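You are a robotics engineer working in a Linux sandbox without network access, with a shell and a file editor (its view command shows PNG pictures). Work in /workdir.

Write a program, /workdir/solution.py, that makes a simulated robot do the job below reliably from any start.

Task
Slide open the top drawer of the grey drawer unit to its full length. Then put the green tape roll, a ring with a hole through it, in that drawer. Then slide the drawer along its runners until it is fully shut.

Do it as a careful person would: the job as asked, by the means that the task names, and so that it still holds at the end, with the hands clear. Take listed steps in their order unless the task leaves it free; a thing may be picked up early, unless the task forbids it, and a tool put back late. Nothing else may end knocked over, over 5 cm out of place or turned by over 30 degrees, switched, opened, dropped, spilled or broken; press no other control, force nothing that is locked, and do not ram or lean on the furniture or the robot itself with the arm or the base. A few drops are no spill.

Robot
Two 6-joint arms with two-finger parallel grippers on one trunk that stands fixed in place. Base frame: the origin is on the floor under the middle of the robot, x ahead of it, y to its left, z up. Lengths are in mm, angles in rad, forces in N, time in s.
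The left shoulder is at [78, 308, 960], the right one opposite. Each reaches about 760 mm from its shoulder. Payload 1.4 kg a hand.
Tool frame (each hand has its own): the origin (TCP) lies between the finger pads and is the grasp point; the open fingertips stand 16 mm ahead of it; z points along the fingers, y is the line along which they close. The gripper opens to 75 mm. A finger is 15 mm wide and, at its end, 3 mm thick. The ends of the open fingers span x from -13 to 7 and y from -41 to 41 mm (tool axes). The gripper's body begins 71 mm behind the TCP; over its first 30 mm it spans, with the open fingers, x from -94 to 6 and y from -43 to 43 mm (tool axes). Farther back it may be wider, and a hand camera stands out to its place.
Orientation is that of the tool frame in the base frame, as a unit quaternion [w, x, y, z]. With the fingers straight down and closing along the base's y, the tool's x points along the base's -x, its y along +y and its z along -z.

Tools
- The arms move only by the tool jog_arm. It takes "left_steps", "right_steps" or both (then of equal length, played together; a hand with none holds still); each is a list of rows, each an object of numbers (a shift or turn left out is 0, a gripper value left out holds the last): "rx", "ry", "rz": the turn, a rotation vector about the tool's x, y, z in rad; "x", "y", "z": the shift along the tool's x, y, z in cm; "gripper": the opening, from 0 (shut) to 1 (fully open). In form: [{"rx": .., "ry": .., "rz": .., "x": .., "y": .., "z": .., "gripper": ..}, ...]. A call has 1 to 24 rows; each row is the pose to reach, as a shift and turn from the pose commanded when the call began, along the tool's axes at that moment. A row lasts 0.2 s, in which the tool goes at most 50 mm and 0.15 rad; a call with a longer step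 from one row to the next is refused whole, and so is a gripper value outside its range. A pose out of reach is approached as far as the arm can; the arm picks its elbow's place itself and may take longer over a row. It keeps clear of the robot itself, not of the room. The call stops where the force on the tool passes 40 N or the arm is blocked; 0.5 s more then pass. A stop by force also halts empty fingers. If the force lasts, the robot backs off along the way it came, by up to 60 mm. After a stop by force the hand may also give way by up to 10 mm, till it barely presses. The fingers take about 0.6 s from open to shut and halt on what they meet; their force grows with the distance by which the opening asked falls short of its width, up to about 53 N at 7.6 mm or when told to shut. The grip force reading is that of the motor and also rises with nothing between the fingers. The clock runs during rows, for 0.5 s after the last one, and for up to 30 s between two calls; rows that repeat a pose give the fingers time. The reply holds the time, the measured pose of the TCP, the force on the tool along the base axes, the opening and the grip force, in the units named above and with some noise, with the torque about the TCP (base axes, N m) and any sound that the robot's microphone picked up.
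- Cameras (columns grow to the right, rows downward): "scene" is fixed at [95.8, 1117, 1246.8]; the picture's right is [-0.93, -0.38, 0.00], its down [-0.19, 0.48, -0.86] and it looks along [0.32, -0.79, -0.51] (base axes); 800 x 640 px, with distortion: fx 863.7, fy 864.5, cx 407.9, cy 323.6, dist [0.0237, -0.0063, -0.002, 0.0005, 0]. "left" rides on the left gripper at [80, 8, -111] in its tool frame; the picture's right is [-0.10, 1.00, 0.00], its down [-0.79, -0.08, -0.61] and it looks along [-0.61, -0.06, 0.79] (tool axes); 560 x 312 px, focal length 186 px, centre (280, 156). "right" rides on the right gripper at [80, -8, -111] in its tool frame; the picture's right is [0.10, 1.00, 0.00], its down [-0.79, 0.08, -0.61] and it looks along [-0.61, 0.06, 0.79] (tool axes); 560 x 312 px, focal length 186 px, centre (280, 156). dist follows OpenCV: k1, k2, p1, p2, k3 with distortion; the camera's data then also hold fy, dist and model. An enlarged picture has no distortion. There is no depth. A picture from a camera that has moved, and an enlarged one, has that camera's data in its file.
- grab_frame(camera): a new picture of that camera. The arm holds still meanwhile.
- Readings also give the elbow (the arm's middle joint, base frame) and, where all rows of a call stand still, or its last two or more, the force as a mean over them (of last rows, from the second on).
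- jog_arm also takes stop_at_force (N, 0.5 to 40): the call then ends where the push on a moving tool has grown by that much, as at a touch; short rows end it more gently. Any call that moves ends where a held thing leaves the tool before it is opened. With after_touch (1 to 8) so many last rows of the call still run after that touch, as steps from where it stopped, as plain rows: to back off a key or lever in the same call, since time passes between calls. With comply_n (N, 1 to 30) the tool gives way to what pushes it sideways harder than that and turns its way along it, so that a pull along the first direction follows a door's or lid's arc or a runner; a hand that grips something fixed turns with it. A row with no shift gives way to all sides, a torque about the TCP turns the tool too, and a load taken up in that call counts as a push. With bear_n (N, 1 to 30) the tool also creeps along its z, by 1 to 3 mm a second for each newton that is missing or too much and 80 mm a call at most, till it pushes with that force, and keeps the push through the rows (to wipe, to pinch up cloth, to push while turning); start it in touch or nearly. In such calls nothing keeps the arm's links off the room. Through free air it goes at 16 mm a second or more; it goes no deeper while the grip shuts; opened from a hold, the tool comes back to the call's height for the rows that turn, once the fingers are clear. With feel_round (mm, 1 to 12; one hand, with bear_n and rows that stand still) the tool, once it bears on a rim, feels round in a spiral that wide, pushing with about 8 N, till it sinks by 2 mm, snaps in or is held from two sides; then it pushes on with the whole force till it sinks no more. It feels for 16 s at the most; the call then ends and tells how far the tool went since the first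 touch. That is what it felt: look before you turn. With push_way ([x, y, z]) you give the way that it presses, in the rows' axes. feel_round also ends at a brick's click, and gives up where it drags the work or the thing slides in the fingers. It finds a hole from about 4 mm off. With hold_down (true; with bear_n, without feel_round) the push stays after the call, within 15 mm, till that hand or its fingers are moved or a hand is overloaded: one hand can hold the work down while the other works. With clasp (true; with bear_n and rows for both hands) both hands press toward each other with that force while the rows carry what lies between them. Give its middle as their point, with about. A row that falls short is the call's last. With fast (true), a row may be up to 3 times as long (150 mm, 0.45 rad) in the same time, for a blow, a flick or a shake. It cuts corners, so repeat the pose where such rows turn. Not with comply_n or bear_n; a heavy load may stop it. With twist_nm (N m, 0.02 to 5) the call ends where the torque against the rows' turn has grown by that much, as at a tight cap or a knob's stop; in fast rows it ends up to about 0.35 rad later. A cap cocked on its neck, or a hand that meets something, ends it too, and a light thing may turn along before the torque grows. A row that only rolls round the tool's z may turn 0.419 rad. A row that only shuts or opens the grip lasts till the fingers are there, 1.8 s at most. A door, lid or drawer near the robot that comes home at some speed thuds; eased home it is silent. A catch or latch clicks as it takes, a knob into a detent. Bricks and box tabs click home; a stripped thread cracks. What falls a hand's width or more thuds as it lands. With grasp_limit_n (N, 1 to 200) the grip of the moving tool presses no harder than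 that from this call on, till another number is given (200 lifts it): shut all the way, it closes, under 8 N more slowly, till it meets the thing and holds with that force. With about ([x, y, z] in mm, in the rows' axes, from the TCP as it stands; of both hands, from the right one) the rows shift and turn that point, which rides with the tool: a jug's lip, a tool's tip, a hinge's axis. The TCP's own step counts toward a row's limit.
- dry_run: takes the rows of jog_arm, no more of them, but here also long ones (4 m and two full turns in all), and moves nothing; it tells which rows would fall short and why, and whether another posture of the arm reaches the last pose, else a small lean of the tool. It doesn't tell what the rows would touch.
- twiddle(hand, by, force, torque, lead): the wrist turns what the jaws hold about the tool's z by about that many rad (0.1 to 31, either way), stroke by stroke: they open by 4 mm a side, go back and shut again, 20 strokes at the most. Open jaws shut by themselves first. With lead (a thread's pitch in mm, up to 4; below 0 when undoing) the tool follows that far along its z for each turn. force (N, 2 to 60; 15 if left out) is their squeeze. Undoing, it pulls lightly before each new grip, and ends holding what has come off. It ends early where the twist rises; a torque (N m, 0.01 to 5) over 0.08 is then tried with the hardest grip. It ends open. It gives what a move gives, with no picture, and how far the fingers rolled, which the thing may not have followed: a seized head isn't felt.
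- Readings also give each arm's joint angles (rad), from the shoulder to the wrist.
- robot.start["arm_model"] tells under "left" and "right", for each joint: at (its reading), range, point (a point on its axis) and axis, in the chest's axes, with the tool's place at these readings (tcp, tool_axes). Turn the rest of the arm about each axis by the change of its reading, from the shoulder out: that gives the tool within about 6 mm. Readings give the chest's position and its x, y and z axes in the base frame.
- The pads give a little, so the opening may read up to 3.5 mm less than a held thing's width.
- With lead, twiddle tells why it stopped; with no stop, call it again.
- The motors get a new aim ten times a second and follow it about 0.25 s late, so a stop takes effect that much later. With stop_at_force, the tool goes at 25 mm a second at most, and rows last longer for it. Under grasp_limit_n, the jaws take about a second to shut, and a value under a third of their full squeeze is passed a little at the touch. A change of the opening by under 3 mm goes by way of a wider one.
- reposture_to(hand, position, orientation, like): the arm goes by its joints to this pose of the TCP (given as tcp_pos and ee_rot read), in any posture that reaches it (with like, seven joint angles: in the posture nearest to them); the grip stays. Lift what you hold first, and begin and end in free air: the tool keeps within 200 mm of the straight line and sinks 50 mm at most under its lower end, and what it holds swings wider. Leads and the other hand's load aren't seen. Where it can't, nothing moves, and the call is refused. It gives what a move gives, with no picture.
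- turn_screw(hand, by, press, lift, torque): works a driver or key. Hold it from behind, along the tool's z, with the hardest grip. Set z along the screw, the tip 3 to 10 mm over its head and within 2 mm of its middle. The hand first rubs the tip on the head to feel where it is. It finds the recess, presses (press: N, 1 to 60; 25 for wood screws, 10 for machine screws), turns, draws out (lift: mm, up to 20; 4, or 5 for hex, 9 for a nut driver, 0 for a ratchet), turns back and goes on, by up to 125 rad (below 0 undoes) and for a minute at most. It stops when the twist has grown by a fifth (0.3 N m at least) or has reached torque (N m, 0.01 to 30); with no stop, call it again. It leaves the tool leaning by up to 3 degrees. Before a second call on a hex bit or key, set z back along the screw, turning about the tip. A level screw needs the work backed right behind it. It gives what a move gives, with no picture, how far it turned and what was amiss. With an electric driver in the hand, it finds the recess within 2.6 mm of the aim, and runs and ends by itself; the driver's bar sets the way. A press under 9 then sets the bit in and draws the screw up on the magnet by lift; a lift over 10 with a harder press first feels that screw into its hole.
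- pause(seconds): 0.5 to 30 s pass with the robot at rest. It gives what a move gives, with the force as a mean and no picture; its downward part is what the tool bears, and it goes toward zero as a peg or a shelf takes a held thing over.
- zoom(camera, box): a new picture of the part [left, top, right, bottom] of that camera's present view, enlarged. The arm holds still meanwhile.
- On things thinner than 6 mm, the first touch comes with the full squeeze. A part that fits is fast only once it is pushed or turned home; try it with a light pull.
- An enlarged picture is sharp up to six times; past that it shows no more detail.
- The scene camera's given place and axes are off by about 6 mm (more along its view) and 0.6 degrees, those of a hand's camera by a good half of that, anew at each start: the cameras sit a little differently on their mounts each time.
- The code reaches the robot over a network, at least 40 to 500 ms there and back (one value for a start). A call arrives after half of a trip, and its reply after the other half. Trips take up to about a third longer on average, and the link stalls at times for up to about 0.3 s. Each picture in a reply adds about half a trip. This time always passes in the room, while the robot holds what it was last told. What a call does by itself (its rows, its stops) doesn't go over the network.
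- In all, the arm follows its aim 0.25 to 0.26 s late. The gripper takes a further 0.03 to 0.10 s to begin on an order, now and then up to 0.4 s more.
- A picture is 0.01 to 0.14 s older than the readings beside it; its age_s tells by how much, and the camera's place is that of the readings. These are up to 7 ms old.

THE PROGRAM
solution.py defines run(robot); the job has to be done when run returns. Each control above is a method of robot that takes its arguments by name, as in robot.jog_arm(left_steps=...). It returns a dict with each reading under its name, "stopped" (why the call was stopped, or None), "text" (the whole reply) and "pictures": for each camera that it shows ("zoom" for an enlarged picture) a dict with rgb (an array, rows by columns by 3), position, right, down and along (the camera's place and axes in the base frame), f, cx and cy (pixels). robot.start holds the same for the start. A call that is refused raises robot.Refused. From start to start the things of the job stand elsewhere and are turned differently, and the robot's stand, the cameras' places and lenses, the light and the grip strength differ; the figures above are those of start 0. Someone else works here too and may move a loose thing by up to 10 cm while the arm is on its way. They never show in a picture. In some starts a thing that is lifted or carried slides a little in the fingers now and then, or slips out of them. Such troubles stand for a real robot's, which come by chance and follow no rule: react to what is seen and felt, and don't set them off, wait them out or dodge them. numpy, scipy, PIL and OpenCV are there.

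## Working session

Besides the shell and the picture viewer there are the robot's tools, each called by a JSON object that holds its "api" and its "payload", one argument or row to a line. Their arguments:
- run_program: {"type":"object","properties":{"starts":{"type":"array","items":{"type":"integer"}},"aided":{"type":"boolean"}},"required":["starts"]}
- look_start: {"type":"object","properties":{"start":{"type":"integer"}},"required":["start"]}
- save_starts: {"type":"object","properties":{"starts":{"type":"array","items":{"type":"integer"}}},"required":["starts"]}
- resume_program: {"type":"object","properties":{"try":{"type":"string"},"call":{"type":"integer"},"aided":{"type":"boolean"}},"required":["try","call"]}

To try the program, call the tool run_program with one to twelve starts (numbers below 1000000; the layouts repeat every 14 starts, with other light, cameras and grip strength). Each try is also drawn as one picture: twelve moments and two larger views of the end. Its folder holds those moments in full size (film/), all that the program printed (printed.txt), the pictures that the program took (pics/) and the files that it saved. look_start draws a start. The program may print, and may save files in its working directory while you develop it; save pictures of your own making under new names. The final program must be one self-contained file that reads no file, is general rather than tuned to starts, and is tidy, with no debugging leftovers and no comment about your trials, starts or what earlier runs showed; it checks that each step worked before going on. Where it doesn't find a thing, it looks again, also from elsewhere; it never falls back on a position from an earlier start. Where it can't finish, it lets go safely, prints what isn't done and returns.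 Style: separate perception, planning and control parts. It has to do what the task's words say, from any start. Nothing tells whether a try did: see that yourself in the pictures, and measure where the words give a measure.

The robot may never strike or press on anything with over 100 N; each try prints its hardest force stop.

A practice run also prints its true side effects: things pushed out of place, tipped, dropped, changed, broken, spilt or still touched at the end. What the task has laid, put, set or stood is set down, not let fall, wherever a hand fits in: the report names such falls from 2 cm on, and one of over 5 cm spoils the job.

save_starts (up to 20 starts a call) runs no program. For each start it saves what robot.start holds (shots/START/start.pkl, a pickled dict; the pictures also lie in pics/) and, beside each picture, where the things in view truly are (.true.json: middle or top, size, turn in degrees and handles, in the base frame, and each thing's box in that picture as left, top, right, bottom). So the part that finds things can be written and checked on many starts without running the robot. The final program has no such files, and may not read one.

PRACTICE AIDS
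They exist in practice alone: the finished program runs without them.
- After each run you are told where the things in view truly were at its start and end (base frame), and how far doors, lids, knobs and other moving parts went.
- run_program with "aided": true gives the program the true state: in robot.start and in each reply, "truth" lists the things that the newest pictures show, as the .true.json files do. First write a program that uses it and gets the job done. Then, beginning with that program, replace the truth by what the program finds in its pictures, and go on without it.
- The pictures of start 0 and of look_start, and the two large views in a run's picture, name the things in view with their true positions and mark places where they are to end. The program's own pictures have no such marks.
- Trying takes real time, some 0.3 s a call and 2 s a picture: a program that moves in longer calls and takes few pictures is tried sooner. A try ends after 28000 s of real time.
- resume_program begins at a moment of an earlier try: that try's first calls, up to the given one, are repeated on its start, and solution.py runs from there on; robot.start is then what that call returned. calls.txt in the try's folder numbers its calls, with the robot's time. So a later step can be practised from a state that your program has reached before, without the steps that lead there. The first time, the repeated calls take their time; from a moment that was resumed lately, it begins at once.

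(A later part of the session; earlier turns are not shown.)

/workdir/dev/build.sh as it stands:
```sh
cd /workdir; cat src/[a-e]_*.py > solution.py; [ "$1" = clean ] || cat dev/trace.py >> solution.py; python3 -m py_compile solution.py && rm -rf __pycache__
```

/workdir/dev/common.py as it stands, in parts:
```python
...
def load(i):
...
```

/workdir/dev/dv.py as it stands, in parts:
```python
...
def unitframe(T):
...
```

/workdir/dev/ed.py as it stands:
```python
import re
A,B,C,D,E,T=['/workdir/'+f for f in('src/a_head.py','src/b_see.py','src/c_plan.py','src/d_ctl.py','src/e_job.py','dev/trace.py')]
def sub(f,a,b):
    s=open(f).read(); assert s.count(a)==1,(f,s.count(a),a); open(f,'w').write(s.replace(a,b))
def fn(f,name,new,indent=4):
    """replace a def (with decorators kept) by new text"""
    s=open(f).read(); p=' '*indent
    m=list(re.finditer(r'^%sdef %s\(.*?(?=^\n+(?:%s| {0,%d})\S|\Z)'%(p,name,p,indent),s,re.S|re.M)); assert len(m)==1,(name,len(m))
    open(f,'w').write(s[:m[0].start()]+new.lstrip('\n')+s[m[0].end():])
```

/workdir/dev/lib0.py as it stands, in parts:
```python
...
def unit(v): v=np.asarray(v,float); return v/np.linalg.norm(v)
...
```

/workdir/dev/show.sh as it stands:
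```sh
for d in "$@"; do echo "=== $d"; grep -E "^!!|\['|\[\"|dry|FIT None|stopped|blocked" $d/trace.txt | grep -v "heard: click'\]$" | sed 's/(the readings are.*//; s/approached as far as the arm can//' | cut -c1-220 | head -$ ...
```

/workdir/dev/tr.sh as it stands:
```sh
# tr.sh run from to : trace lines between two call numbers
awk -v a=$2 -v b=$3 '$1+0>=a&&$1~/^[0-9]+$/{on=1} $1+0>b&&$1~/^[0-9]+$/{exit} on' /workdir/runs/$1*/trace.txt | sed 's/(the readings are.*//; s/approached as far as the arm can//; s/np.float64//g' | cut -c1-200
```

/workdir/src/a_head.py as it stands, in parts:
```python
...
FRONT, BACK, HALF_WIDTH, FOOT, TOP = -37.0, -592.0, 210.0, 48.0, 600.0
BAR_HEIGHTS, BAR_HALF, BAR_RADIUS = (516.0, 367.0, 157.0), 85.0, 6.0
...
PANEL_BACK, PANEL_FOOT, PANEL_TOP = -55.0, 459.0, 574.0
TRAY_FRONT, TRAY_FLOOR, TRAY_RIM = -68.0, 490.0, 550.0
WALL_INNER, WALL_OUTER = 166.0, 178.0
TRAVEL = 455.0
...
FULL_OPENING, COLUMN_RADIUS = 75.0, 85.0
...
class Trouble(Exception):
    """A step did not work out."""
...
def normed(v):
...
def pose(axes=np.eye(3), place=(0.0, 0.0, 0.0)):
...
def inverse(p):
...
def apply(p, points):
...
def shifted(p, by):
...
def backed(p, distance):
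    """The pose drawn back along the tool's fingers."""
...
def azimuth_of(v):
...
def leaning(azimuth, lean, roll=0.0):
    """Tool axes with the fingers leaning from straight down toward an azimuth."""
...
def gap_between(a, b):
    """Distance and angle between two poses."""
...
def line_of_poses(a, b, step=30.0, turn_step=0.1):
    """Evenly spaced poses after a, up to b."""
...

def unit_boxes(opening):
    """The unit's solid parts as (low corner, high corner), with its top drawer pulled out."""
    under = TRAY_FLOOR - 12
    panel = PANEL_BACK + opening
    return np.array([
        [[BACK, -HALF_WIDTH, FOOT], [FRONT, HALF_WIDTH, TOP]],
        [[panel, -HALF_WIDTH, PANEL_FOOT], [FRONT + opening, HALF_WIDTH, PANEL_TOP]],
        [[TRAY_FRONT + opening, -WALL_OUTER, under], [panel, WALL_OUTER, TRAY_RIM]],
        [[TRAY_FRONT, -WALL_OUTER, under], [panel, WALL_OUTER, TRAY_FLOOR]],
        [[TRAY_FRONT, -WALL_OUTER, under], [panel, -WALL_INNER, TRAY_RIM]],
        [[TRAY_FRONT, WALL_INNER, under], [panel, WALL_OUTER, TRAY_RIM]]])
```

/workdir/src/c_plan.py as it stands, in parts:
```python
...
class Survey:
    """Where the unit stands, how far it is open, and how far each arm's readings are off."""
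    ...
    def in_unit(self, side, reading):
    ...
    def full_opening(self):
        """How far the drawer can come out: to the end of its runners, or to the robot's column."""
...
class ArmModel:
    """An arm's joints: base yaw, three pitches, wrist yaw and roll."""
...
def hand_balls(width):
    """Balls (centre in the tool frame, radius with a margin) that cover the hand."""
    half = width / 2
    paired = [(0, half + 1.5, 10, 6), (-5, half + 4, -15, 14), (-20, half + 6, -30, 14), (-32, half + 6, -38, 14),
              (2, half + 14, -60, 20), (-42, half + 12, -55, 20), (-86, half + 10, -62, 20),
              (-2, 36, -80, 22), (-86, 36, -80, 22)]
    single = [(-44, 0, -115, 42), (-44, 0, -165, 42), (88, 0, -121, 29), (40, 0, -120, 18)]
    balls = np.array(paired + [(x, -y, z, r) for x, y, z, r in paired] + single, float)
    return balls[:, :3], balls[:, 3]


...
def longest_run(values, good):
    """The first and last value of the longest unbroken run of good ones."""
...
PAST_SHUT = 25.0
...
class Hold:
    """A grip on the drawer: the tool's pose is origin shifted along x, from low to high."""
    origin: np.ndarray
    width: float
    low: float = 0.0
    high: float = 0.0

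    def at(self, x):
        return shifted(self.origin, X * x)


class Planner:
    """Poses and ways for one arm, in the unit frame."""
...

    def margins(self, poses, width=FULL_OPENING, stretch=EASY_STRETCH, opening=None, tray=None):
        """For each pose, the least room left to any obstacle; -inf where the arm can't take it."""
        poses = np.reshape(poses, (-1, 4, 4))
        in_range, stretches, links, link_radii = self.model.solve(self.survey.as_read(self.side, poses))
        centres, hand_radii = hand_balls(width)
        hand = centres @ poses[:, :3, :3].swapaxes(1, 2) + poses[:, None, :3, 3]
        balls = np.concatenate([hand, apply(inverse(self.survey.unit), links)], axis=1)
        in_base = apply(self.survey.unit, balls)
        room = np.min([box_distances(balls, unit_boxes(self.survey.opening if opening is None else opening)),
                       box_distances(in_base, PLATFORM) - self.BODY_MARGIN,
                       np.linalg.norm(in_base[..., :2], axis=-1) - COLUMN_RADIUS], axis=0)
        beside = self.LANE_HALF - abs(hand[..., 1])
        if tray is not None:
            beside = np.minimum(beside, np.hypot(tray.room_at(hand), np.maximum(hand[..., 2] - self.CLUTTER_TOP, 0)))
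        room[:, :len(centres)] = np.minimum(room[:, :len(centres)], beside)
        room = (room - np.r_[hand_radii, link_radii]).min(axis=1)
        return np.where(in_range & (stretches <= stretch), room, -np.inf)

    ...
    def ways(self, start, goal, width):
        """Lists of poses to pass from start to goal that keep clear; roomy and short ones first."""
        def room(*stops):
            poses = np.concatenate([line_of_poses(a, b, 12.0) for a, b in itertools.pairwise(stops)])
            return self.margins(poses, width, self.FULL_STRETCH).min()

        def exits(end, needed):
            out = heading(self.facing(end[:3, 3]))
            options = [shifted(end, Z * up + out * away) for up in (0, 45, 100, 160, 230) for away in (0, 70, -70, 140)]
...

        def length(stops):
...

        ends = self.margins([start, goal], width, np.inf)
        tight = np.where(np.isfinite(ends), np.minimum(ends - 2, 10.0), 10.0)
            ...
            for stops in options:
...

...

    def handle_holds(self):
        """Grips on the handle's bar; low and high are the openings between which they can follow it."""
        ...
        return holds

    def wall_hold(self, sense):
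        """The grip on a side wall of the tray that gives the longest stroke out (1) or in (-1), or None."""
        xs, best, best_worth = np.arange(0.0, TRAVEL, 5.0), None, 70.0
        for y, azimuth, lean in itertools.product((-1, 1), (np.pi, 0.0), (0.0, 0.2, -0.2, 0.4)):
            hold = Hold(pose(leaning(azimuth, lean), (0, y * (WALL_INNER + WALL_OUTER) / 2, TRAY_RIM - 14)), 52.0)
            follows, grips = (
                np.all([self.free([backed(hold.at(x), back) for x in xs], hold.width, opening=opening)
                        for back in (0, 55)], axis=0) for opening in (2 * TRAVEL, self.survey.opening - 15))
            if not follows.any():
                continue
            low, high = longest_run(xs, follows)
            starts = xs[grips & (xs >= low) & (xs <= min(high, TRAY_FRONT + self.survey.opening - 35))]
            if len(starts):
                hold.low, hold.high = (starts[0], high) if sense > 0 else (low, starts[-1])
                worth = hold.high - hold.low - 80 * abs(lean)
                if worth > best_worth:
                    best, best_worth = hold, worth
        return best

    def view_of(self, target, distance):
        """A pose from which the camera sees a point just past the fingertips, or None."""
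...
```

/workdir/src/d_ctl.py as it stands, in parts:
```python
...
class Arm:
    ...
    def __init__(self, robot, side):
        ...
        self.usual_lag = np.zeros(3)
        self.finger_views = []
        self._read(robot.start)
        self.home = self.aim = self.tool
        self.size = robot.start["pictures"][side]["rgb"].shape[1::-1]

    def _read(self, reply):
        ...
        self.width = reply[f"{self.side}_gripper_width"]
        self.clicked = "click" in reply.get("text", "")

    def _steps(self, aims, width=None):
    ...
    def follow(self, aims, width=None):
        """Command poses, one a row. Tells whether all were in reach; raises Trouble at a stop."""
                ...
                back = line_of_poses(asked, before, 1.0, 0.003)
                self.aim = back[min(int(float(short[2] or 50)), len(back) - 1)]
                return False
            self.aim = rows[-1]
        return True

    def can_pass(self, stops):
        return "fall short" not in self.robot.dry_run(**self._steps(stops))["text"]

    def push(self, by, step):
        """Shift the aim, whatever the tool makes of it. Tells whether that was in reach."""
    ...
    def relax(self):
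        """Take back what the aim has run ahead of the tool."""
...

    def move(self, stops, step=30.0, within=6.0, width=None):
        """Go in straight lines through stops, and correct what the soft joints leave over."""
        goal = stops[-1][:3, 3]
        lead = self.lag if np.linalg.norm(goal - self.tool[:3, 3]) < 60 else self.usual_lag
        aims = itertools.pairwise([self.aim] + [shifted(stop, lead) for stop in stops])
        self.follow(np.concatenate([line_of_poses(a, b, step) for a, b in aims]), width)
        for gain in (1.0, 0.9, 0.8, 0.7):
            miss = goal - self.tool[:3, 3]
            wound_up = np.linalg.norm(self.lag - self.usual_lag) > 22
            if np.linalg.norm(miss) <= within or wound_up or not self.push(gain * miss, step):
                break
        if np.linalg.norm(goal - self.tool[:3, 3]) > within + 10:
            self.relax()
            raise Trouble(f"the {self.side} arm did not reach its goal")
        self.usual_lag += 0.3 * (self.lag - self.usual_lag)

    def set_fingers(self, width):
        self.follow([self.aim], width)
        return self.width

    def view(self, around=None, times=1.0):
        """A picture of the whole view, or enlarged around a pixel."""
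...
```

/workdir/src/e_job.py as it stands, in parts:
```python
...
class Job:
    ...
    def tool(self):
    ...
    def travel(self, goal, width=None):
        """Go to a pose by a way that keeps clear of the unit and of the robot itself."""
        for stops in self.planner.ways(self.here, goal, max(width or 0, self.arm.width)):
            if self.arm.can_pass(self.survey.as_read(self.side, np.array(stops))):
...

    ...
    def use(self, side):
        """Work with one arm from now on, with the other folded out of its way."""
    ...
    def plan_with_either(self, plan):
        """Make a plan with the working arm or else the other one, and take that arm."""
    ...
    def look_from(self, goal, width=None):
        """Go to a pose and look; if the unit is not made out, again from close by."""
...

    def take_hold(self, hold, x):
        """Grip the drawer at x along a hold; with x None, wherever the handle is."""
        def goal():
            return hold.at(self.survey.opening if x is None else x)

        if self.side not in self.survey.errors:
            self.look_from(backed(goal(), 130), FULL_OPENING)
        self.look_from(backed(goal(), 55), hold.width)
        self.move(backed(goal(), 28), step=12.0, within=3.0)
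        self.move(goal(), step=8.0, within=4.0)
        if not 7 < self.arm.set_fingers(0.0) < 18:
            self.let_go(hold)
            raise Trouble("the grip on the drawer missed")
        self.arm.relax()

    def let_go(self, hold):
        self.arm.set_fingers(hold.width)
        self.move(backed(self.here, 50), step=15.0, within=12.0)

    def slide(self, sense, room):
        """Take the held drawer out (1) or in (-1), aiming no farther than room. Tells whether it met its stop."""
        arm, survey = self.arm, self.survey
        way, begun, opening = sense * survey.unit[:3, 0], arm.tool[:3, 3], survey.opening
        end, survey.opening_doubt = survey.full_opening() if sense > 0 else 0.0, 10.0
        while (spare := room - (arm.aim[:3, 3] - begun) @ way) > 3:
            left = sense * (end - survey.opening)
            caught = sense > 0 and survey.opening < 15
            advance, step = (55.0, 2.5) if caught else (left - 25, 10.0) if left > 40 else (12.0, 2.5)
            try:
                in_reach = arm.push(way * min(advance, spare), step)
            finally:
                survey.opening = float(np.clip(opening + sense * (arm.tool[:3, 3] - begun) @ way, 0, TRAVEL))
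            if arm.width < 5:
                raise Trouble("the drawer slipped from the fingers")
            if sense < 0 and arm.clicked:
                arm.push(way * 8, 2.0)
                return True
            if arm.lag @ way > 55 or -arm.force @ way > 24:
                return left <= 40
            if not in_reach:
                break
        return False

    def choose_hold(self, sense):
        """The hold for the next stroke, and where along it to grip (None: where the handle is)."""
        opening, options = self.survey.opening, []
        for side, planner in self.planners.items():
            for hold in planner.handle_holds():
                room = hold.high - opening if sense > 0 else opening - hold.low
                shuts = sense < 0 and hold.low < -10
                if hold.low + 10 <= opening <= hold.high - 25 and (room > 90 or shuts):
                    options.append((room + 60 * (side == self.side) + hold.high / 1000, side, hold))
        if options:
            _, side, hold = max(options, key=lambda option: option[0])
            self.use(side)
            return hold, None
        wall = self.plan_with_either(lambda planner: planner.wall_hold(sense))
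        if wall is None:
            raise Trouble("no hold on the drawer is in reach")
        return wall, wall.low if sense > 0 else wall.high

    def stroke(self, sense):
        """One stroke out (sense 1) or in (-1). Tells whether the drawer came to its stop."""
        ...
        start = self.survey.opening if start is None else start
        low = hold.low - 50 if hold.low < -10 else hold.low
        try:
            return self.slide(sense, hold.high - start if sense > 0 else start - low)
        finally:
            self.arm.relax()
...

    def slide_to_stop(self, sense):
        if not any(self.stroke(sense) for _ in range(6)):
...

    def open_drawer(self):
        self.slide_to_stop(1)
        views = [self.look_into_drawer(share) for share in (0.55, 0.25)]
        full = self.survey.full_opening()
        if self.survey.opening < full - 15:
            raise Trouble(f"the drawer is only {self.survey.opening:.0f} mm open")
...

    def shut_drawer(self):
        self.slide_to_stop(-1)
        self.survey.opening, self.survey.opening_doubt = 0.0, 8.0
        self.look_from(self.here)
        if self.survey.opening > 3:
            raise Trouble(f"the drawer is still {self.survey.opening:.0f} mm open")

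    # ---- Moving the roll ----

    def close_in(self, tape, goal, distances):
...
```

```bash
cd /workdir/dev && cat > e4.py <<'EOF'
from ed import *
fn(A,'unit_boxes','''
def unit_boxes(opening, spread=0.0):
    """The unit's solid parts as (low corner, high corner), with its top drawer out by opening +- spread."""
    under, least, most = TRAY_FLOOR - 12, opening - spread, opening + spread
    return np.array([
        [[BACK, -HALF_WIDTH, FOOT], [FRONT, HALF_WIDTH, TOP]],
        [[PANEL_BACK + least, -HALF_WIDTH, PANEL_FOOT], [FRONT + most, HALF_WIDTH, PANEL_TOP]],
        [[TRAY_FRONT + least, -WALL_OUTER, under], [FRONT + most, WALL_OUTER, TRAY_RIM]],
        [[TRAY_FRONT, -WALL_OUTER, under], [FRONT + most, WALL_OUTER, TRAY_FLOOR]],
        [[TRAY_FRONT, -WALL_OUTER, under], [FRONT + most, -WALL_INNER, TRAY_RIM]],
        [[TRAY_FRONT, WALL_INNER, under], [FRONT + most, WALL_OUTER, TRAY_RIM]]])
''',0)
sub(C,'''    paired = [(0, half + 1.5, 10, 6), (-5, half + 4, -15, 14), (-20, half + 6, -30, 14), (-32, half + 6, -38, 14),
              (2, half + 14, -60, 20), (-42, half + 12, -55, 20), (-86, half + 10, -62, 20),
              (-2, 36, -80, 22), (-86, 36, -80, 22)]
''','''    paired = [(0, half + 1.5, 10, 6), (-5, half + 4, -15, 14), (-22, half + 6, -25, 14),
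              (-42, half + 8, -42, 16), (-62, half + 10, -50, 20), (-86, half + 10, -58, 22),
              (2, half + 14, -60, 20), (-2, 36, -80, 22), (-86, 36, -80, 22)]
''')
sub(C,'''    """A grip on the drawer: the tool's pose is origin shifted along x, from low to high."""
    origin: np.ndarray
    width: float
    low: float = 0.0
    high: float = 0.0

''','''    """A grip on a part of the drawer: the tool's pose is origin shifted along x, from low to high."""
    origin: np.ndarray
    thickness: float
    width: float
    low: float = 0.0
    high: float = 0.0

    @property
    def shuts(self):
        return self.low < -10

''')
sub(C,'''    def margins(self, poses, width=FULL_OPENING, stretch=EASY_STRETCH, opening=None, tray=None):''',
'''    def margins(self, poses, width=FULL_OPENING, stretch=EASY_STRETCH, boxes=None, tray=None):''')
sub(C,"unit_boxes(self.survey.opening if opening is None else opening)),","unit_boxes(self.survey.opening) if boxes is None else boxes),")
sub(C,'''        def room(*stops):
            poses = np.concatenate([line_of_poses(a, b, 12.0) for a, b in itertools.pairwise(stops)])
            return self.margins(poses, width, self.FULL_STRETCH).min()
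''','''        boxes = unit_boxes(self.survey.opening, 2 * self.survey.opening_doubt)

        def room(*stops):
            return self.margins(poses_through(stops, 12.0), width, self.FULL_STRETCH, boxes).min()
''')
sub(C,"ends = self.margins([start, goal], width, np.inf)","ends = self.margins([start, goal], width, np.inf, boxes)")
sub(A,'''def unit_boxes(''','''def poses_through(stops, step=30.0, turn_step=0.1):
    """Poses on straight lines from the first stop through the others."""
    return np.concatenate([line_of_poses(a, b, step, turn_step) for a, b in itertools.pairwise(stops)])


def unit_boxes(''')
fn(C,'handle_holds','''
    def stroke_margins(self, hold, xs, boxes):
        """The room left at places along a hold, both in the grip and drawn back from it."""
        return np.min([self.margins([backed(hold.at(x), back) for x in xs], hold.width, boxes=boxes)
                       for back in (0, 55)], axis=0)

    def front_holds(self):
        """Grips on the handle's bar and over the drawer's front; low and high are openings."""
        rolls = (-np.pi / 2, np.pi / 2)
        holds = [Hold(pose(leaning(np.pi, lean, roll), Z * BAR_HEIGHTS[0]), 2 * BAR_RADIUS, 38.0)
                 for lean in np.radians(np.arange(20, 56, 5)) for roll in rolls]
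        holds += [Hold(pose(leaning(np.pi, 0.0, roll), ((FRONT + TRAY_FRONT) / 2, y, TRAY_RIM - 4)),
                       FRONT - TRAY_FRONT, 66.0) for y in (0.0, -60.0, 60.0) for roll in rolls]
        openings = np.arange(-PAST_SHUT, TRAVEL + 61, 5.0)
        for hold in holds:
            on_bar = hold.origin[0, 3] == 0
            margins = self.stroke_margins(hold, openings, unit_boxes(0.0, 0.0 if on_bar else 1.0)[:1] + X * (0 if on_bar else 20))
            good = np.where(on_bar & (openings < 0), np.isfinite(margins), margins >= 0)
            if good.any():
                hold.low, hold.high = longest_run(openings, good)
        return [hold for hold in holds if hold.high > hold.low]
''')
sub(C,"unit_boxes(0.0, 0.0 if on_bar else 1.0)[:1] + X * (0 if on_bar else 20))","unit_boxes(0.0, 0.0 if on_bar else 20.0))")
fn(C,'wall_hold','''
    def wall_hold(self, sense):
        """The grip on a side wall of the tray that gives the longest stroke out (1) or in (-1), or None."""
        xs, opening, best, best_worth = np.arange(0.0, TRAVEL, 5.0), self.survey.opening, None, 30.0
        for y, azimuth, lean in itertools.product((-1, 1), (np.pi, 0.0), (0.0, 0.2, -0.2)):
            origin = pose(leaning(azimuth, lean), (0, y * (WALL_INNER + WALL_OUTER) / 2, TRAY_RIM - 14))
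            hold = Hold(origin, WALL_OUTER - WALL_INNER, 52.0)
            follows = self.stroke_margins(hold, xs, unit_boxes(2 * TRAVEL) + 10 * X) >= 0
            if not follows.any():
                continue
            low, high = longest_run(xs, follows)
            grips = self.stroke_margins(hold, xs, unit_boxes(opening, 20.0)) >= 0
            starts = xs[grips & (xs >= low) & (xs <= min(high, TRAY_FRONT + opening - 35))]
            if len(starts):
                hold.low, hold.high = (starts[0], high) if sense > 0 else (low, starts[-1])
                worth = hold.high - hold.low - 80 * abs(lean) - 30 * (azimuth == 0)
                if worth > best_worth:
                    best, best_worth = hold, worth
        return best
''')

# control
sub(D,'''        self.finger_views = []
''','''        self.finger_views, self.clicks, self.adrift = [], 0, False
''')
sub(D,'''        self.clicked = "click" in reply.get("text", "")
''','''        self.clicks += "click" in reply.get("text", "")
''')
sub(D,"                self.aim = self.tool\n","                self.aim, self.adrift = self.tool, True\n")
sub(D,"len(back) - 1)]\n","len(back) - 1)]\n                self.adrift = True\n")
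sub(D,'''        return "fall short" not in self.robot.dry_run(**self._steps(stops))["text"]''',
'''        rows = poses_through([self.aim, *stops], 1000.0, 1.0)
        return "fall short" not in self.robot.dry_run(**self._steps(rows))["text"]''')
fn(D,'move','''
    def move(self, stops, step=30.0, within=6.0, width=None):
        """Go in straight lines through stops, and correct what the soft joints leave over."""
        goal = stops[-1][:3, 3]
        far = np.linalg.norm(goal - self.tool[:3, 3]) > 60
        lead = self.usual_lag if far else self.lag
        self.follow(poses_through([self.aim] + [shifted(stop, lead) for stop in stops], step), width)
        if far and self.adrift and gap_between(self.aim, self.tool)[1] > 0.025:
            self.aim, self.usual_lag, self.adrift = self.tool, np.zeros(3), False
            self.follow(line_of_poses(self.aim, stops[-1], step))
        for gain in (1.0, 0.9, 0.8, 0.7):
            miss = goal - self.tool[:3, 3]
            pressing = np.linalg.norm(self.lag - self.usual_lag) > 22 or -self.force @ normed(miss) > 18
            if np.linalg.norm(miss) <= within or pressing or not self.push(gain * miss, step):
                break
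        if np.linalg.norm(goal - self.tool[:3, 3]) > within + 10:
            self.relax()
            raise Trouble(f"the {self.side} arm did not reach its goal")
        if far:
            self.usual_lag += 0.5 * (self.lag - self.usual_lag)
''')

# job
sub(E,"for stops in self.planner.ways(self.here, goal, max(width or 0, self.arm.width)):",
"for stops in itertools.islice(self.planner.ways(self.here, goal, max(width or 0, self.arm.width)), 8):")
fn(E,'take_hold','''
    def take_hold(self, hold, x):
        """Grip the drawer at x along a hold; with x None, wherever the drawer's front is."""
        survey = self.survey

        def goal():
            return hold.at(survey.opening if x is None else x)

        if self.side not in survey.errors:
            self.look_from(backed(goal(), 130), FULL_OPENING)
        if x is None and survey.opening_doubt > 5:
            self.look_from(shifted(backed(goal(), 55), Z * 45), hold.width)
            survey.opening_doubt = 4.0
        self.look_from(backed(goal(), 55), hold.width)
        self.move(backed(goal(), 28), step=12.0, within=3.0)
        self.move(goal(), step=8.0, within=4.0)
        if not 7 < self.arm.set_fingers(0.0) < hold.thickness + 6:
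            self.let_go(hold)
            raise Trouble("the grip on the drawer missed")
        self.arm.relax()
''')
fn(E,'slide','''
    def slide(self, sense, room):
        """Take the held drawer out (1) or in (-1), no farther than room. Tells whether it met its stop.

        On the way out the arm's links run ahead with the aim, so there the aim is held to the room.
        """
        arm, survey = self.arm, self.survey
        way, begun, opening, clicks = sense * survey.unit[:3, 0], arm.tool[:3, 3], survey.opening, arm.clicks
        end, survey.opening_doubt = survey.full_opening() if sense > 0 else 0.0, 10.0
        went, running_lag = 0.0, 32.0
        while (spare := room - went - (arm.lag @ way if sense > 0 else 0.0)) > 5:
            left, caught = sense * (end - survey.opening), sense > 0 and survey.opening < 15
            if caught:
                advance, step = 55.0, 2.5
            elif left > 45:
                advance, step = left - 30, 10.0
            else:
                advance, step = np.clip((27 + arm.force @ way) / 1.6, 5.0, 12.0), 2.5
            advance, before = min(advance, spare), went
            try:
                in_reach = arm.push(way * advance, step)
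            finally:
                went = (arm.tool[:3, 3] - begun) @ way
                survey.opening = float(np.clip(opening + sense * went, 0, TRAVEL))
            if arm.width < 5:
                raise Trouble("the drawer slipped from the fingers")
            if sense < 0 and arm.clicks > clicks:
                arm.push(way * 6, 2.0)
                return True
            if went > 20 and went - before > 0.7 * advance:
                running_lag = arm.lag @ way
            if arm.lag @ way > running_lag + 24 or -arm.force @ way > 22 or np.linalg.norm(arm.force) > 30:
                return left <= 45
            if not in_reach:
                break
        return False
''')
fn(E,'choose_hold','''
    def choose_hold(self, sense):
        """The hold for the next stroke, and where along it to grip (None: at the drawer's front)."""
        opening, options = self.survey.opening, []
        for side, planner in self.planners.items():
            for hold in planner.front_holds():
                room = hold.high - opening if sense > 0 else opening - hold.low + 100 * hold.shuts
                if hold.low + 10 <= opening <= hold.high - 25 and room > (100 if sense > 0 else 30):
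                    swing = gap_between(self.survey.in_unit(side, self.arms[side].tool), hold.origin)[1]
                    options.append((room + 100 * (side == self.side) - 15 * swing + hold.high / 100, side, hold))
        if options:
            _, side, hold = max(options, key=lambda option: option[0])
            self.use(side)
            return hold, None
        wall = self.plan_with_either(lambda planner: planner.wall_hold(sense))
        if wall is None:
            raise Trouble("no hold on the drawer is in reach")
        return wall, wall.low if sense > 0 else wall.high
''')
sub(E,'''        low = hold.low - 50 if hold.low < -10 else hold.low
        try:
            return self.slide(sense, hold.high - start if sense > 0 else start - low)
''','''        try:
            return self.slide(sense, hold.high - start if sense > 0 else start - hold.low)
''')
s=open(E).read()
a=s.index('    def slide_to_stop'); b=s.index('    def open_drawer')
open(E,'w').write(s[:a]+s[b:])
sub(E,'''        self.slide_to_stop(1)
''','''        if not any(self.stroke(1) for _ in range(6)):
            raise Trouble("the drawer did not come to its stop")
''')
sub(E,"if self.survey.opening < full - 15:","if self.survey.opening < full - 10:")
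fn(E,'shut_drawer','''
    def shut_drawer(self):
        for _ in range(6):
            if self.stroke(-1) or self.survey.opening < 30:
                self.look_from(self.here)
                if self.survey.opening < 4:
                    return
        raise Trouble(f"the drawer is still {self.survey.opening:.0f} mm open")
''')
EOF
python3 e4.py && cat > t3.py <<'EOF'
from dv import *
ln=lambda p:None if p is None else int(round(np.degrees(np.arccos(min(1,-p[2,2])))))
for i in [int(x) for x in sys.argv[1:]] or (0,2,3,7,9):
    d,T=load(i); U=unitframe(T); sv=Survey(); sv.unit=U; full=sv.opening=sv.full_opening()
    c=apply(inverse(U),T['insulating tape']['centre'])
    print(i,'yaw',round(np.degrees(azimuth_of(U[:,0]))),'tape',c,'full',round(sv.opening))
    for s in('left','right'):
        P=Planner(s,ArmModel(d['arm_model'][s],np.array(d['chest position'])),sv)
        sv.opening=full
        hs=P.front_holds()
        W=lambda w:w and (int(w.low),int(w.high),int(w.origin[1,3]),round(w.origin[0,0]),float(round(w.origin[0,2],1)))
        wc=P.wall_hold(-1); sv.opening=330; wo=P.wall_hold(1)
        print('   ',s,[(int(h.low),int(h.high),ln(h.origin)) for h in hs if h.thickness<20 and h.origin[1,0]>0][:6],'front',[(int(h.low),int(h.high),int(h.origin[1,3]),round(h.origin[1,0])) for h in hs if h.thickness>20],'wall out',W(wo),'in',W(wc))
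EOF
python3 t3.py
```

```text
0 yaw -135 tape [-215.7 -171.8  609. ] full 455
    left [] front [(90, 415, 0, -1), (90, 370, -60, -1), (90, 455, 60, -1)] wall out (100, 255, -172, 1, 0.2) in (100, 255, -172, 1, 0.2)
    right [] front [(260, 430, 0, -1), (275, 340, -60, -1), (265, 385, 60, 1), (260, 490, 60, -1)] wall out (205, 450, 172, 1, -0.2) in (205, 350, 172, 1, -0.2)
2 yaw -135 tape [-367.  -87.  609.] full 413
    left [] front [(90, 365, 0, -1), (90, 320, -60, -1), (90, 405, 60, -1)] wall out (100, 205, -172, 1, 0.2) in (100, 205, -172, 1, 0.2)
    right [] front [(210, 380, 0, -1), (225, 290, -60, -1), (215, 335, 60, 1), (210, 440, 60, -1)] wall out (155, 440, 172, 1, -0.2) in (155, 305, 172, 1, -0.2)
3 yaw -135 tape [-121.6  -90.5  609. ] full 434
    left [] front [(90, 380, 0, -1), (90, 320, -60, -1), (90, 420, 60, -1)] wall out (110, 440, 172, 1, -0.0) in (70, 330, 172, 1, -0.2)
    right [] front [(270, 355, 0, -1), (285, 290, 60, 1), (260, 440, 60, -1)] wall out (205, 440, 172, 1, -0.2) in (205, 330, 172, 1, -0.2)
7 yaw 180 tape [-183.   26.  609.] full 433
    left [] front [(225, 310, 0, -1), (160, 320, -60, -1)] wall out (85, 330, -172, 1, -0.0) in (85, 330, -172, 1, -0.0)
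    right [(15, 195, 20), (0, 175, 25), (-15, 155, 30), (-25, 135, 35), (-25, 115, 40), (-25, 100, 45)] front [(125, 330, 0, 1), (180, 320, -60, 1), (90, 335, 60, 1), (90, 175, 60, -1)] wall out (100, 375, 172, 1, 0.2) in (85, 330, 172, 1, -0.0)
9 yaw 180 tape [-128.  -57.  609.] full 455
    left [] front [(265, 360, -60, -1)] wall out (130, 380, -172, 1, -0.0) in (80, 330, -172, 1, -0.2)
    right [(30, 250, 20), (15, 230, 25), (0, 210, 30), (-10, 190, 35), (-20, 175, 40), (-25, 155, 45)] front [(145, 385, 0, 1), (105, 205, 0, -1), (185, 375, -60, 1), (115, 385, 60, 1), (90, 345, 60, -1)] wall out (85, 380, 172, 1, -0.0) in (85, 350, 172, 1, -0.0)
```

```bash
cd /workdir/dev && python3 - <<'EOF'
from ed import *
sub(C,"for y in (0.0, -60.0, 60.0) for roll in rolls]","for y in (-120.0, -60.0, 0.0, 60.0, 120.0) for roll in rolls]")
EOF
python3 t3.py | grep -v '^[0-9]' | sed 's/.*front//; s/wall.*//' ; sh build.sh
```

```text
 [(90, 310, -120, -1), (90, 370, -60, -1), (90, 415, 0, -1), (90, 455, 60, -1), (235, 410, 120, -1)] 
 [(275, 340, -60, -1), (260, 430, 0, -1), (265, 385, 60, 1), (260, 490, 60, -1), (260, 465, 120, 1), (260, 515, 120, -1)] 
 [(90, 260, -120, -1), (90, 320, -60, -1), (90, 365, 0, -1), (90, 405, 60, -1), (190, 355, 120, -1)] 
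 [(225, 290, -60, -1), (210, 380, 0, -1), (215, 335, 60, 1), (210, 440, 60, -1), (210, 415, 120, 1), (210, 500, 120, -1)] 
 [(90, 260, -120, -1), (90, 320, -60, -1), (90, 380, 0, -1), (90, 420, 60, -1), (95, 455, 120, -1)] 
 [(270, 355, 0, -1), (285, 290, 60, 1), (260, 440, 60, -1), (265, 400, 120, 1), (260, 500, 120, -1)] 
 [(110, 335, -120, -1), (160, 320, -60, -1), (225, 310, 0, -1)] 
 [(255, 295, -120, 1), (180, 320, -60, 1), (125, 330, 0, 1), (90, 335, 60, 1), (90, 175, 60, -1), (90, 335, 120, 1), (90, 315, 120, -1)] 
 [(200, 375, -120, -1), (265, 360, -60, -1)] 
 [(240, 365, -120, 1), (185, 375, -60, 1), (145, 385, 0, 1), (105, 205, 0, -1), (115, 385, 60, 1), (90, 345, 60, -1), (95, 385, 120, 1), (90, 385, 120, -1)] 
```

{"api": "run_program", "payload": {
  "starts": [2,7],
  "aided": true
}}

```text
start 2: the program ran to its end; ended at 296 s after 186 calls; force stops 0; side effects: none; picture: runs/014_start2/film.png
truly, at the start (base frame, mm): top drawer unit drawer middle [611.0, 400.0, 503.0], slid to 0.0 (shut 0.0, open 455.0); insulating tape middle [639.0, 550.0, 609.0], turned -12.0 degrees; pliers middle [123.0, 580.0, 758.0], turned 15.0 degrees; parts scale middle [-43.0, 431.0, 759.0], turned -45.0 degrees; cell tester middle [197.0, 728.0, 759.0], turned -45.0 degrees; pencil middle [286.0, 746.0, 754.0], turned -37.0 degrees; pen pot middle [374.0, 785.0, 799.0], turned -45.0 degrees; small cube middle [28.0, 714.0, 770.0], turned -42.0 degrees
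truly, at the end (base frame, mm): top drawer unit drawer middle [611.0, 400.0, 503.0], slid to 0.0 (shut 0.0, open 455.0); pliers middle [123.0, 580.0, 758.0], turned 15.0 degrees; parts scale middle [-43.0, 431.0, 759.0], turned -45.0 degrees; cell tester middle [197.0, 728.0, 759.0], turned -45.0 degrees; pencil middle [286.0, 746.0, 754.0], turned -37.0 degrees; pen pot middle [374.0, 785.0, 799.0], turned -45.0 degrees; small cube middle [28.0, 714.0, 770.0], turned -42.0 degrees
truly, parts that move: top drawer unit drawer slides from 0 (shut) to 455 (open) mm: 0 at the start, 0 to 414.5 on the way, 0 at the end; middle drawer unit drawer slides from 0 (shut) to 455 (open) mm: 0 at the start, 0 to 0 on the way, 0 at the end
Done: find the drawer unit
  the drawer's front is against the robot's column, about 406 of 455 mm out
Done: open the top drawer fully
  the roll is not well between the fingers
Done: put the green tape roll in the drawer
Done: shut the drawer

start 7: the program ran to its end; ended at 252 s after 156 calls; force stops 0; side effects: none; picture: runs/014_start7/film.png
truly, at the start (base frame, mm): top drawer unit drawer middle [765.0, -50.0, 503.0], slid to 0.0 (shut 0.0, open 455.0); insulating tape middle [707.0, -76.0, 609.0], turned -124.0 degrees; parts scale tare button middle [239.0, 380.0, 769.0], slid to -0.0 (shut 0.0, open 2.0); parts scale middle [325.0, 435.0, 759.0], turned -90.0 degrees; pliers middle [547.0, 423.0, 758.0], turned -30.0 degrees
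truly, at the end (base frame, mm): top drawer unit drawer middle [765.0, -50.0, 503.0], slid to 0.0 (shut 0.0, open 455.0); parts scale tare button middle [239.0, 380.0, 769.0], slid to -0.0 (shut 0.0, open 2.0); parts scale middle [325.0, 435.0, 759.0], turned -90.0 degrees; pliers middle [547.0, 423.0, 758.0], turned -30.0 degrees
truly, parts that move: top drawer unit drawer slides from 0 (shut) to 455 (open) mm: 0 at the start, 0 to 433 on the way, 0 at the end; parts scale tare button slides from 0 (shut) to 2 (open) mm: -0 at the start, -0 to -0 on the way, -0 at the end; middle drawer unit drawer slides from 0 (shut) to 455 (open) mm: 0 at the start, 0 to 0 on the way, 0 at the end
Done: find the drawer unit
  the drawer's front is against the robot's column, about 433 of 455 mm out
Done: open the top drawer fully
Done: put the green tape roll in the drawer
Done: shut the drawer
```

```bash
cd /workdir; sh dev/show.sh runs/014_*; sh dev/tr.sh 014_start2 17 45 | cut -c1-150
```

```text
=== runs/014_start2
!! pick the roll is not well between the fingers
7:110/0.79(+0) 10:96/0.66(+0) 22:86/0.72(-1) 26:102/0.77(-1) 45:82/0.81(-2) 49:80/0.80(-2) 52:80/0.77(-2) 71:143/0.76(+5) 78:146/0.81(+5) 87:30/0.78(-8) 101:34/0.87(-8) 119:30/0.82(-8) 134:66/0.76(-8) 147:72/0.68(-8) 164:76/0.70(+5) 168:90/0.77(+7) 184:95/0.69(+2) 
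=== runs/014_start7
6:93/0.72(+0) 9:93/0.64(+0) 28:80/0.63(+2) 32:78/0.59(+2) 43:65/0.78(+8) 63:144/0.72(+5) 66:152/0.77(+5) 71:75/0.84(+0) 87:86/0.81(+0) 101:72/0.70(+0) 110:104/0.75(+0) 122:95/0.61(+3) 126:96/0.67(+1) 136:92/0.70(-1) 139:131/0.75(+1) 153:110/0.74(+1) 
17 t40 l 1 [220. 1. 515.9] lag [0.5 -2.9 -2.6] [0.4 0.2 0.5] F [2 0 0] w 37.9 
18 t41 l 4 [235. -3.8 556.1] lag [2.6 1.9 4.2] [0.3 -0.3 0. ] F [0 3 -5] w 37.9 
>> stroke 1
>> choose_hold 1
 left 90.0 410.0 [-52.5 60. 546. ] [-0.0, 0.0, -1.0] [0.0, -1.0, -0.0] (None,)
>> take_hold
20 t44 l 6 [169.8 54.2 636.5] lag [-2. 3. 5.] [0.2 -0.1 0.3] F [1 -2 0] w 66.0 
21 t45 l 1 [168.8 56. 643.3] lag [-2.5 7. 7.7] [0.1 -1. 0.2] F [1 -4 1] w 66.0 
22 FIT score 86 share 0.72 open 213.0 true 213.8 chg [0.2 0.7 0.1] [-0.2 7.2 -5.9 -7.9] yaw -134.9 mount [0.9 6.8 -4.3]
24 t48 l 2 [159.4 69.6 612. ] lag [-1.4 -2.6 -3.3] [0.5 0.2 0.2] F [2 -7 4] w 66.0 
25 t49 l 1 [159.5 65.2 603.1] lag [-0.5 -7.8 -5.3] [0.5 0.8 0.1] F [1 2 2] w 66.0 
26 FIT score 102 share 0.77 open 213.0 true 213.8 chg [-0.5 -0.1 -0.1] [-0.3 1.3 2. 0. ] yaw -135.0 mount [0.9 6.8 -4.3]
27 t51 l 3 [160.7 55.2 572.5] lag [-0.6 -3. -3.8] [0.2 0. 0.1] F [1 -2 3] w 66.0 
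28 t52 l 1 [159.9 61. 574.3] lag [0. -3.9 -4.2] [0.3 0.4 0.1] F [3 -4 3] w 66.0 
29 t54 l 4 [160.5 58.2 546.1] lag [0.1 -2.2 -4.3] [0.2 -0.1 0.1] F [0 -4 4] w 66.0 
30 t55 l 1 [161.3 59.4 545.9] lag [-0.7 -3.4 -4.1] [-0.1 0.2 0.2] F [0 0 2] w 29.7 
>> slide 1 196.96
31 t59 l 17 [315.5 58.5 548.2] lag [10.8 -2.4 -6.4] [0.6 0.1 0.1] F [-6 -3 4] w 30.0 
32 t61 l 5 [328.4 58.6 548.3] lag [9.9 -2.5 -6.5] [0.7 -0.2 0.1] F [-5 -5 7] w 30.0 
33 t63 l 5 [339.5 58.6 548.8] lag [10.8 -2.5 -7. ] [0.7 -0.3 0.2] F [-5 -1 4] w 30.0 
34 t64 l 4 [347.3 58.4 548.9] lag [10.9 -2.3 -7.1] [0.8 -0.2 0.1] F [-6 -4 6] w 30.0 
35 t65 l 3 [344.6 59.4 549.2] lag [1.2 1.1 1.3] [0.8 -0.2 0.4] F [1 3 -1] w 30.0 
36 t66 l 1 [344.8 59.1 549.2] lag [1. 1.4 1.3] [0.8 -0.2 0.2] F [2 4 -3] w 66.0 
37 t68 l 4 [344.2 58.6 595.3] lag [1.6 1.8 5.2] [0.8 -0.1 0.1] F [2 6 -5] w 66.0 
>> stroke 1
>> choose_hold 1
39 t75 l 24 [-80.1 -212.8 816.4] lag [-1.1 -1.6 -1.5] [-0. 0.3 0.1] F [4 -2 1] w 74.7 
40 t76 l 3 [-16.1 -237.6 813.1] lag [1.3 0.9 1.8] [-0.2 -0.3 -0. ] F [-7 1 -2] w 74.7 
41 t79 l 9 [23. -275.8 998.5] lag [-0.9 0.1 3.4] [0.1 -0.8 -0.7] F [0 0 -3] w 74.7 
42 t81 r 7 [227.2 76.4 903.3] lag [-0.7 -0.4 -3.2] [0.7 0.3 -0. ] F [10 1 -2] w 75.2 
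 right 210.0 500.0 [-52.5 120. 546. ] [-0.0, 0.0, -1.0] [0.0, -1.0, -0.0] (None,)
>> take_hold
44 t84 r 13 [343.8 118.9 677.4] lag [3.5 1.1 -3. ] [0.4 0.2 -0. ] F [-2 -1 2] w 75.2 
45 FIT score 82 share 0.81 open 392.8 true 394.4 chg [0.5 0.4 1.5] [1.1 7.1 -4.4 -6.2] yaw -135.0 mount [-1.3 3.4 2. ]
```

```bash
cd /workdir && sh dev/tr.sh 014_start2 50 68 | cut -c1-140;  sh dev/tr.sh 014_start2 79 133 | cut -c1-140 | grep -v '^>> locate'
```

```text
51 t91 r 2 [340.8 118.9 599.8] lag [1.1 0.5 -1.8] [0.3 0. -0.1] F [2 -1 4] w 66.0 
52 FIT score 80 share 0.77 open 392.7 true 394.4 chg [-0.2 0.2 0.3] [-0.3 -0.6 1.7 0.2] yaw -136.0 mount [-1.3 3.4 2. ]
53 t93 r 3 [340.3 119.6 573.6] lag [0.9 0.9 -1.3] [0.1 -0.3 -0. ] F [2 -1 5] w 66.0 
54 t94 r 4 [339.4 119.5 546.8] lag [1.7 1.4 -2.1] [0.1 -0.3 0.1] F [2 0 3] w 66.0 
55 t95 r 1 [341.1 119.4 546.6] lag [-0. 1.5 -1.9] [-0.2 -0.1 0.2] F [2 0 2] w 29.9 
>> slide 1 107.33
56 t97 r 5 [345.2 119.7 546.3] lag [7.9 1.2 -1.6] [0.5 -0.3 0.5] F [-5 0 0] w 29.8 
57 t99 r 5 [357.4 119.9 546.4] lag [7.7 1.1 -1.7] [0.5 -0.3 0.5] F [-5 0 1] w 29.8 
58 t100 r 5 [365. 120.6 546. ] lag [12.1 0.3 -1.3] [1.4 -0.1 0.5] F [-8 -1 0] w 30.1 
59 t102 r 5 [365.7 120. 546. ] lag [23.4 0.9 -1.3] [3.3 0.1 0.6] F [-8 -1 0] w 30.5 
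60 t104 r 5 [367.5 120.4 546.3] lag [33.3 0.5 -1.6] [5.1 0.3 0.4] F [-10 -2 -1] w 31.2 
61 t105 r 5 [368.5 120.2 546.6] lag [43.1 0.8 -1.9] [7. 0.4 0.4] F [-12 -4 -3] w 31.8 
62 t107 r 4 [369.1 120.5 546.7] lag [51.7 0.4 -2. ] [8.5 0.4 0.3] F [-13 -4 -6] w 31.7 
63 t108 r 4 [370. 120.6 547. ] lag [59.6 0.3 -2.3] [9.9 0.3 0.4] F [-14 -6 -6] w 32.4 
64 t111 r 10 [362.9 119.6 548.8] lag [9.2 1.7 -4.1] [1.9 -0.9 0.7] F [1 1 4] w 30.1 
65 t112 r 1 [367.4 121.1 548. ] lag [4.7 0.2 -3.3] [1. -0.3 0.1] F [-1 1 1] w 66.3 
66 t113 r 4 [374.2 119.4 591.7] lag [-2.1 1.9 3. ] [-0.1 -0.5 -0.1] F [0 2 -4] w 66.3 
>> look_into_drawer 0.55
68 t119 r 24 [232.8 75.1 693. ] lag [1.4 0.2 -2.2] [0.4 0.5 -0.7] F [10 3 3] w 0.4 
79 TAPE None true (([-367., -87., 609.]), 0) (([82.7, -60.1, 500. ]), 0)
80 TAPE (([-366.6, -93.1, 606.8]), [0.08, -0.0, 1.0]) true (([-367., -87., 609.]), 0) (([82.7, -60.1, 500. ]), 0)
>> pick
 grasp left [-359.6 -95.7 620.3] lean 45 az 160
82 t139 r 24 [227.4 73.6 793.6] lag [-1.7 0.3 5.4] [-0.7 -0.6 0.5] F [-2 0 -1] w 75.0 
83 t141 r 10 [453.6 198.3 1003.8] lag [2.8 -0.9 0.2] [-0.4 0. -0.2] F [-4 1 1] w 75.0 
84 t143 l 7 [-7.5 -240.3 903.9] lag [1.6 -0.1 -3.6] [-0. 0.6 0.7] F [0 1 2] w 74.7 
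86 t148 l 15 [-313.1 -111.9 675.4] lag [0.5 -0.7 -6.2] [-0.4 0.3 -0.2] F [6 -3 2] w 74.7 
87 FIT score 30 share 0.78 open 406.4 true 414.4 chg [-1.7 -1.7 0.5] [4.6 1.1 3.2 0. ] yaw -136.3 mount [1. 6.6 -4.4]
88 TAPE (([-370.7, -85.6, 606.4]), [0.05, -0.05, 1.0]) true (([-367., -87., 609.]), 0)
89 t150 l 7 [-347.7 -95. 638. ] lag [3. -0.7 -7.3] [-0.4 0.6 0. ] F [10 -5 5] w 74.7 
90 t151 l 1 [-346.4 -94. 637.5] lag [4.2 -1.8 -7.8] [-0.4 0.6 0. ] F [-1 1 2] w 74.7 
91 TAPE (([-370.2, -89. , 605.5]), [0.05, -0.05, 1.0]) true (([-367., -87., 609.]), 0)
92 t153 l 4 [-360.8 -90.7 615.8] lag [1.8 -2.8 -7.4] [-0.2 0.5 0.1] F [9 -4 6] w 74.7 
93 t154 l 1 [-363.7 -90.7 615.4] lag [2.3 -3.7 -6.6] [-0.2 0.6 0.1] F [8 -4 5] w 74.7 
94 TAPE (([-372.8, -91.8, 595.8]), [-0.42, 0.15, 0.89]) true (([-367., -87., 609.]), 0)
95 t156 l 1 [-363.9 -90.7 615.5] lag [2.4 -3.7 -6.7] [-0.3 0.7 0.1] F [6 -3 4] w 74.7 
96 t158 l 8 [-329.7 -102.3 658.7] lag [-3.9 0.4 10.3] [-0.1 -1.1 0. ] F [-8 3 -4] w 74.7 
97 t159 l 2 [-331.8 -101.8 670.1] lag [-6.1 0.4 12.5] [-0.1 -1.1 0. ] F [-1 1 -3] w 74.7 
!! pick the roll is not well between the fingers
98 TAPE (([-372.9, -88.2, 606. ]), [0.06, -0.06, 1.0]) true (([-367., -87., 609.]), 0)
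>> pick
>> drag_nearer 18.0
 hook left [-363.5 -88.6 632.3] lean 35 az -105
100 t165 l 18 [-332.3 -98.7 684.4] lag [-5.2 -1.5 9.5] [0.7 0.1 -0.5] F [-5 2 -4] w 0.0 
101 FIT score 34 share 0.87 open 406.4 true 414.4 chg [-1.6 -1.5 -0.8] [3.4 -2.4 -4.8 0. ] yaw -136.3 mount [0.8 6.6 -4.5]
102 TAPE (([-372.5, -91.5, 609.2]), [0.11, 0.0, 0.99]) true (([-367., -87., 609.]), 0)
103 t168 l 5 [-357.5 -94.6 672.6] lag [1. -3.2 -7. ] [-1. 0.1 -0.3] F [8 -1 3] w 0.0 
104 t169 l 3 [-354.3 -96.1 657.6] lag [3.9 -3.4 -8.5] [-1. 0.1 -0.3] F [2 -1 1] w 0.0 
105 t170 l 1 [-349.2 -97.8 652.2] lag [1.5 -1.9 -4.5] [-0.5 0.1 -0.2] F [-1 0 0] w 0.0 
106 t170 l 1 [-349.3 -97.3 652.7] lag [-0.1 -1.2 -1.9] [-0.4 0.1 -0.3] F [4 -1 1] w 0.0 
107 t171 l 1 [-351.4 -96.8 654.8] lag [0.6 -1.1 -1.6] [-0.6 0.2 -0.3] F [-2 1 -2] w 0.0 
108 TAPE (([-371. , -93.4, 608.1]), [0.1, 0.01, 0.99]) true (([-367., -87., 609.]), 0)
109 t173 l 3 [-362.6 -93.2 641.6] lag [1.4 -1.6 -6.4] [-0.8 0.1 -0.4] F [9 -2 6] w 0.0 
110 t174 l 1 [-362.5 -93.6 637.7] lag [2.3 -1.8 -7.2] [-0.8 0.1 -0.4] F [11 -3 6] w 0.0 
111 t176 l 5 [-362.4 -93.6 621.5] lag [2.1 -1.8 -9. ] [-0.7 -0. -0.3] F [4 -1 4] w 0.0 
112 t177 l 6 [-343. -100.1 621.3] lag [8.8 -5.9 -8.8] [-2.8 -0.3 -0.3] F [-6 2 -2] w 0.0 
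113 t179 l 3 [-330.8 -103.6 622.6] lag [-3.4 -2.3 7.9] [0.1 -0. -0.1] F [-5 3 -5] w 0.0 
114 t181 l 8 [-305.3 -111. 681.4] lag [-4.1 -1.5 7.6] [1.1 0.1 -0.1] F [-8 3 -6] w 0.0 
115 TAPE (([-343.3, -100.3, 609.2]), [0.12, 0.01, 0.99]) true (([-338.7, -96.9, 609. ]), 0)
>> pick
 grasp left [-337. -102.6 621. ] lean 38 az 159
117 t187 l 17 [-303.4 -118.1 686.7] lag [2.2 -1. -2.6] [-0.3 0.3 0.6] F [-7 1 -2] w 74.7 
118 t188 l 1 [-296.6 -117.2 678.6] lag [1.7 -1.3 -4.8] [-0.4 0.5 0.3] F [-1 0 0] w 74.7 
119 FIT score 30 share 0.82 open 406.4 true 414.4 chg [-1.8 -1.7 0. ] [2.5 1. 3. 0. ] yaw -136.3 mount [0.8 6.6 -4.5]
120 TAPE (([-340.7, -95.4, 606.1]), [0.06, -0.06, 1.0]) true (([-338.7, -96.9, 609. ]), 0)
121 t190 l 6 [-318.5 -104.4 640. ] lag [1.7 -0.6 -5. ] [-0.5 0.7 -0.1] F [6 -4 3] w 74.7 
122 TAPE (([-340.2, -98. , 605.4]), [0.05, -0.06, 1.0]) true (([-338.7, -96.9, 609. ]), 0)
123 t192 l 4 [-334.8 -99.6 618.7] lag [2.5 -1.3 -6.9] [-0.4 0.9 0.1] F [2 -1 2] w 74.7 
124 t193 l 1 [-334.1 -99.6 617.6] lag [2.6 -2. -7.6] [-0.4 0.8 0.1] F [5 -1 4] w 74.7 
125 TAPE (([-340.1, -100.6, 604.7]), [0.04, -0.05, 1.0]) true (([-338.7, -96.9, 609. ]), 0)
126 t195 l 1 [-334.7 -99.8 616.9] lag [3.2 -1.9 -6.9] [-0.3 0.4 -0. ] F [6 -2 3] w 61.0 
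127 t197 l 5 [-325.1 -102.3 622.6] lag [-6.4 0.7 11.4] [-0.2 -1. -0.1] F [-3 1 -5] w 61.0 
128 t198 l 5 [-333. -101. 638.2] lag [-8.1 1.9 14.1] [-0.2 -1.4 -0. ] F [-1 -1 -4] w 61.0 
129 HELD (([4.3, -0.6, 11.2]), [-0.57, 0.03, -0.82]) guess [3.9 0. 13.4] [-0.57, 0.03, -0.82]
>> lay_in_drawer
 set_down left [62. 94.3 512.6] lean 38 az 159
130 t204 l 24 [15.2 65.7 637.1] lag [-4. 4.4 7.2] [0. -1.1 -0.6] F [-2 2 -4] w 61.0 
131 t207 l 9 [61.1 92.4 545.3] lag [-2.5 1.2 -1.7] [-0.4 -0.5 -0.3] F [-1 -3 4] w 61.0 
132 t208 l 1 [61.1 96.4 538.7] lag [-1.6 -1. -2.8] [-0.5 -0.5 -0.1] F [0 -1 3] w 60.8 
133 HELD (([2.9, -1. , 13. ]), [-0.57, 0.03, -0.82]) guess [4.3 -0.6 11.2] [-0.57, 0.03, -0.82]
```

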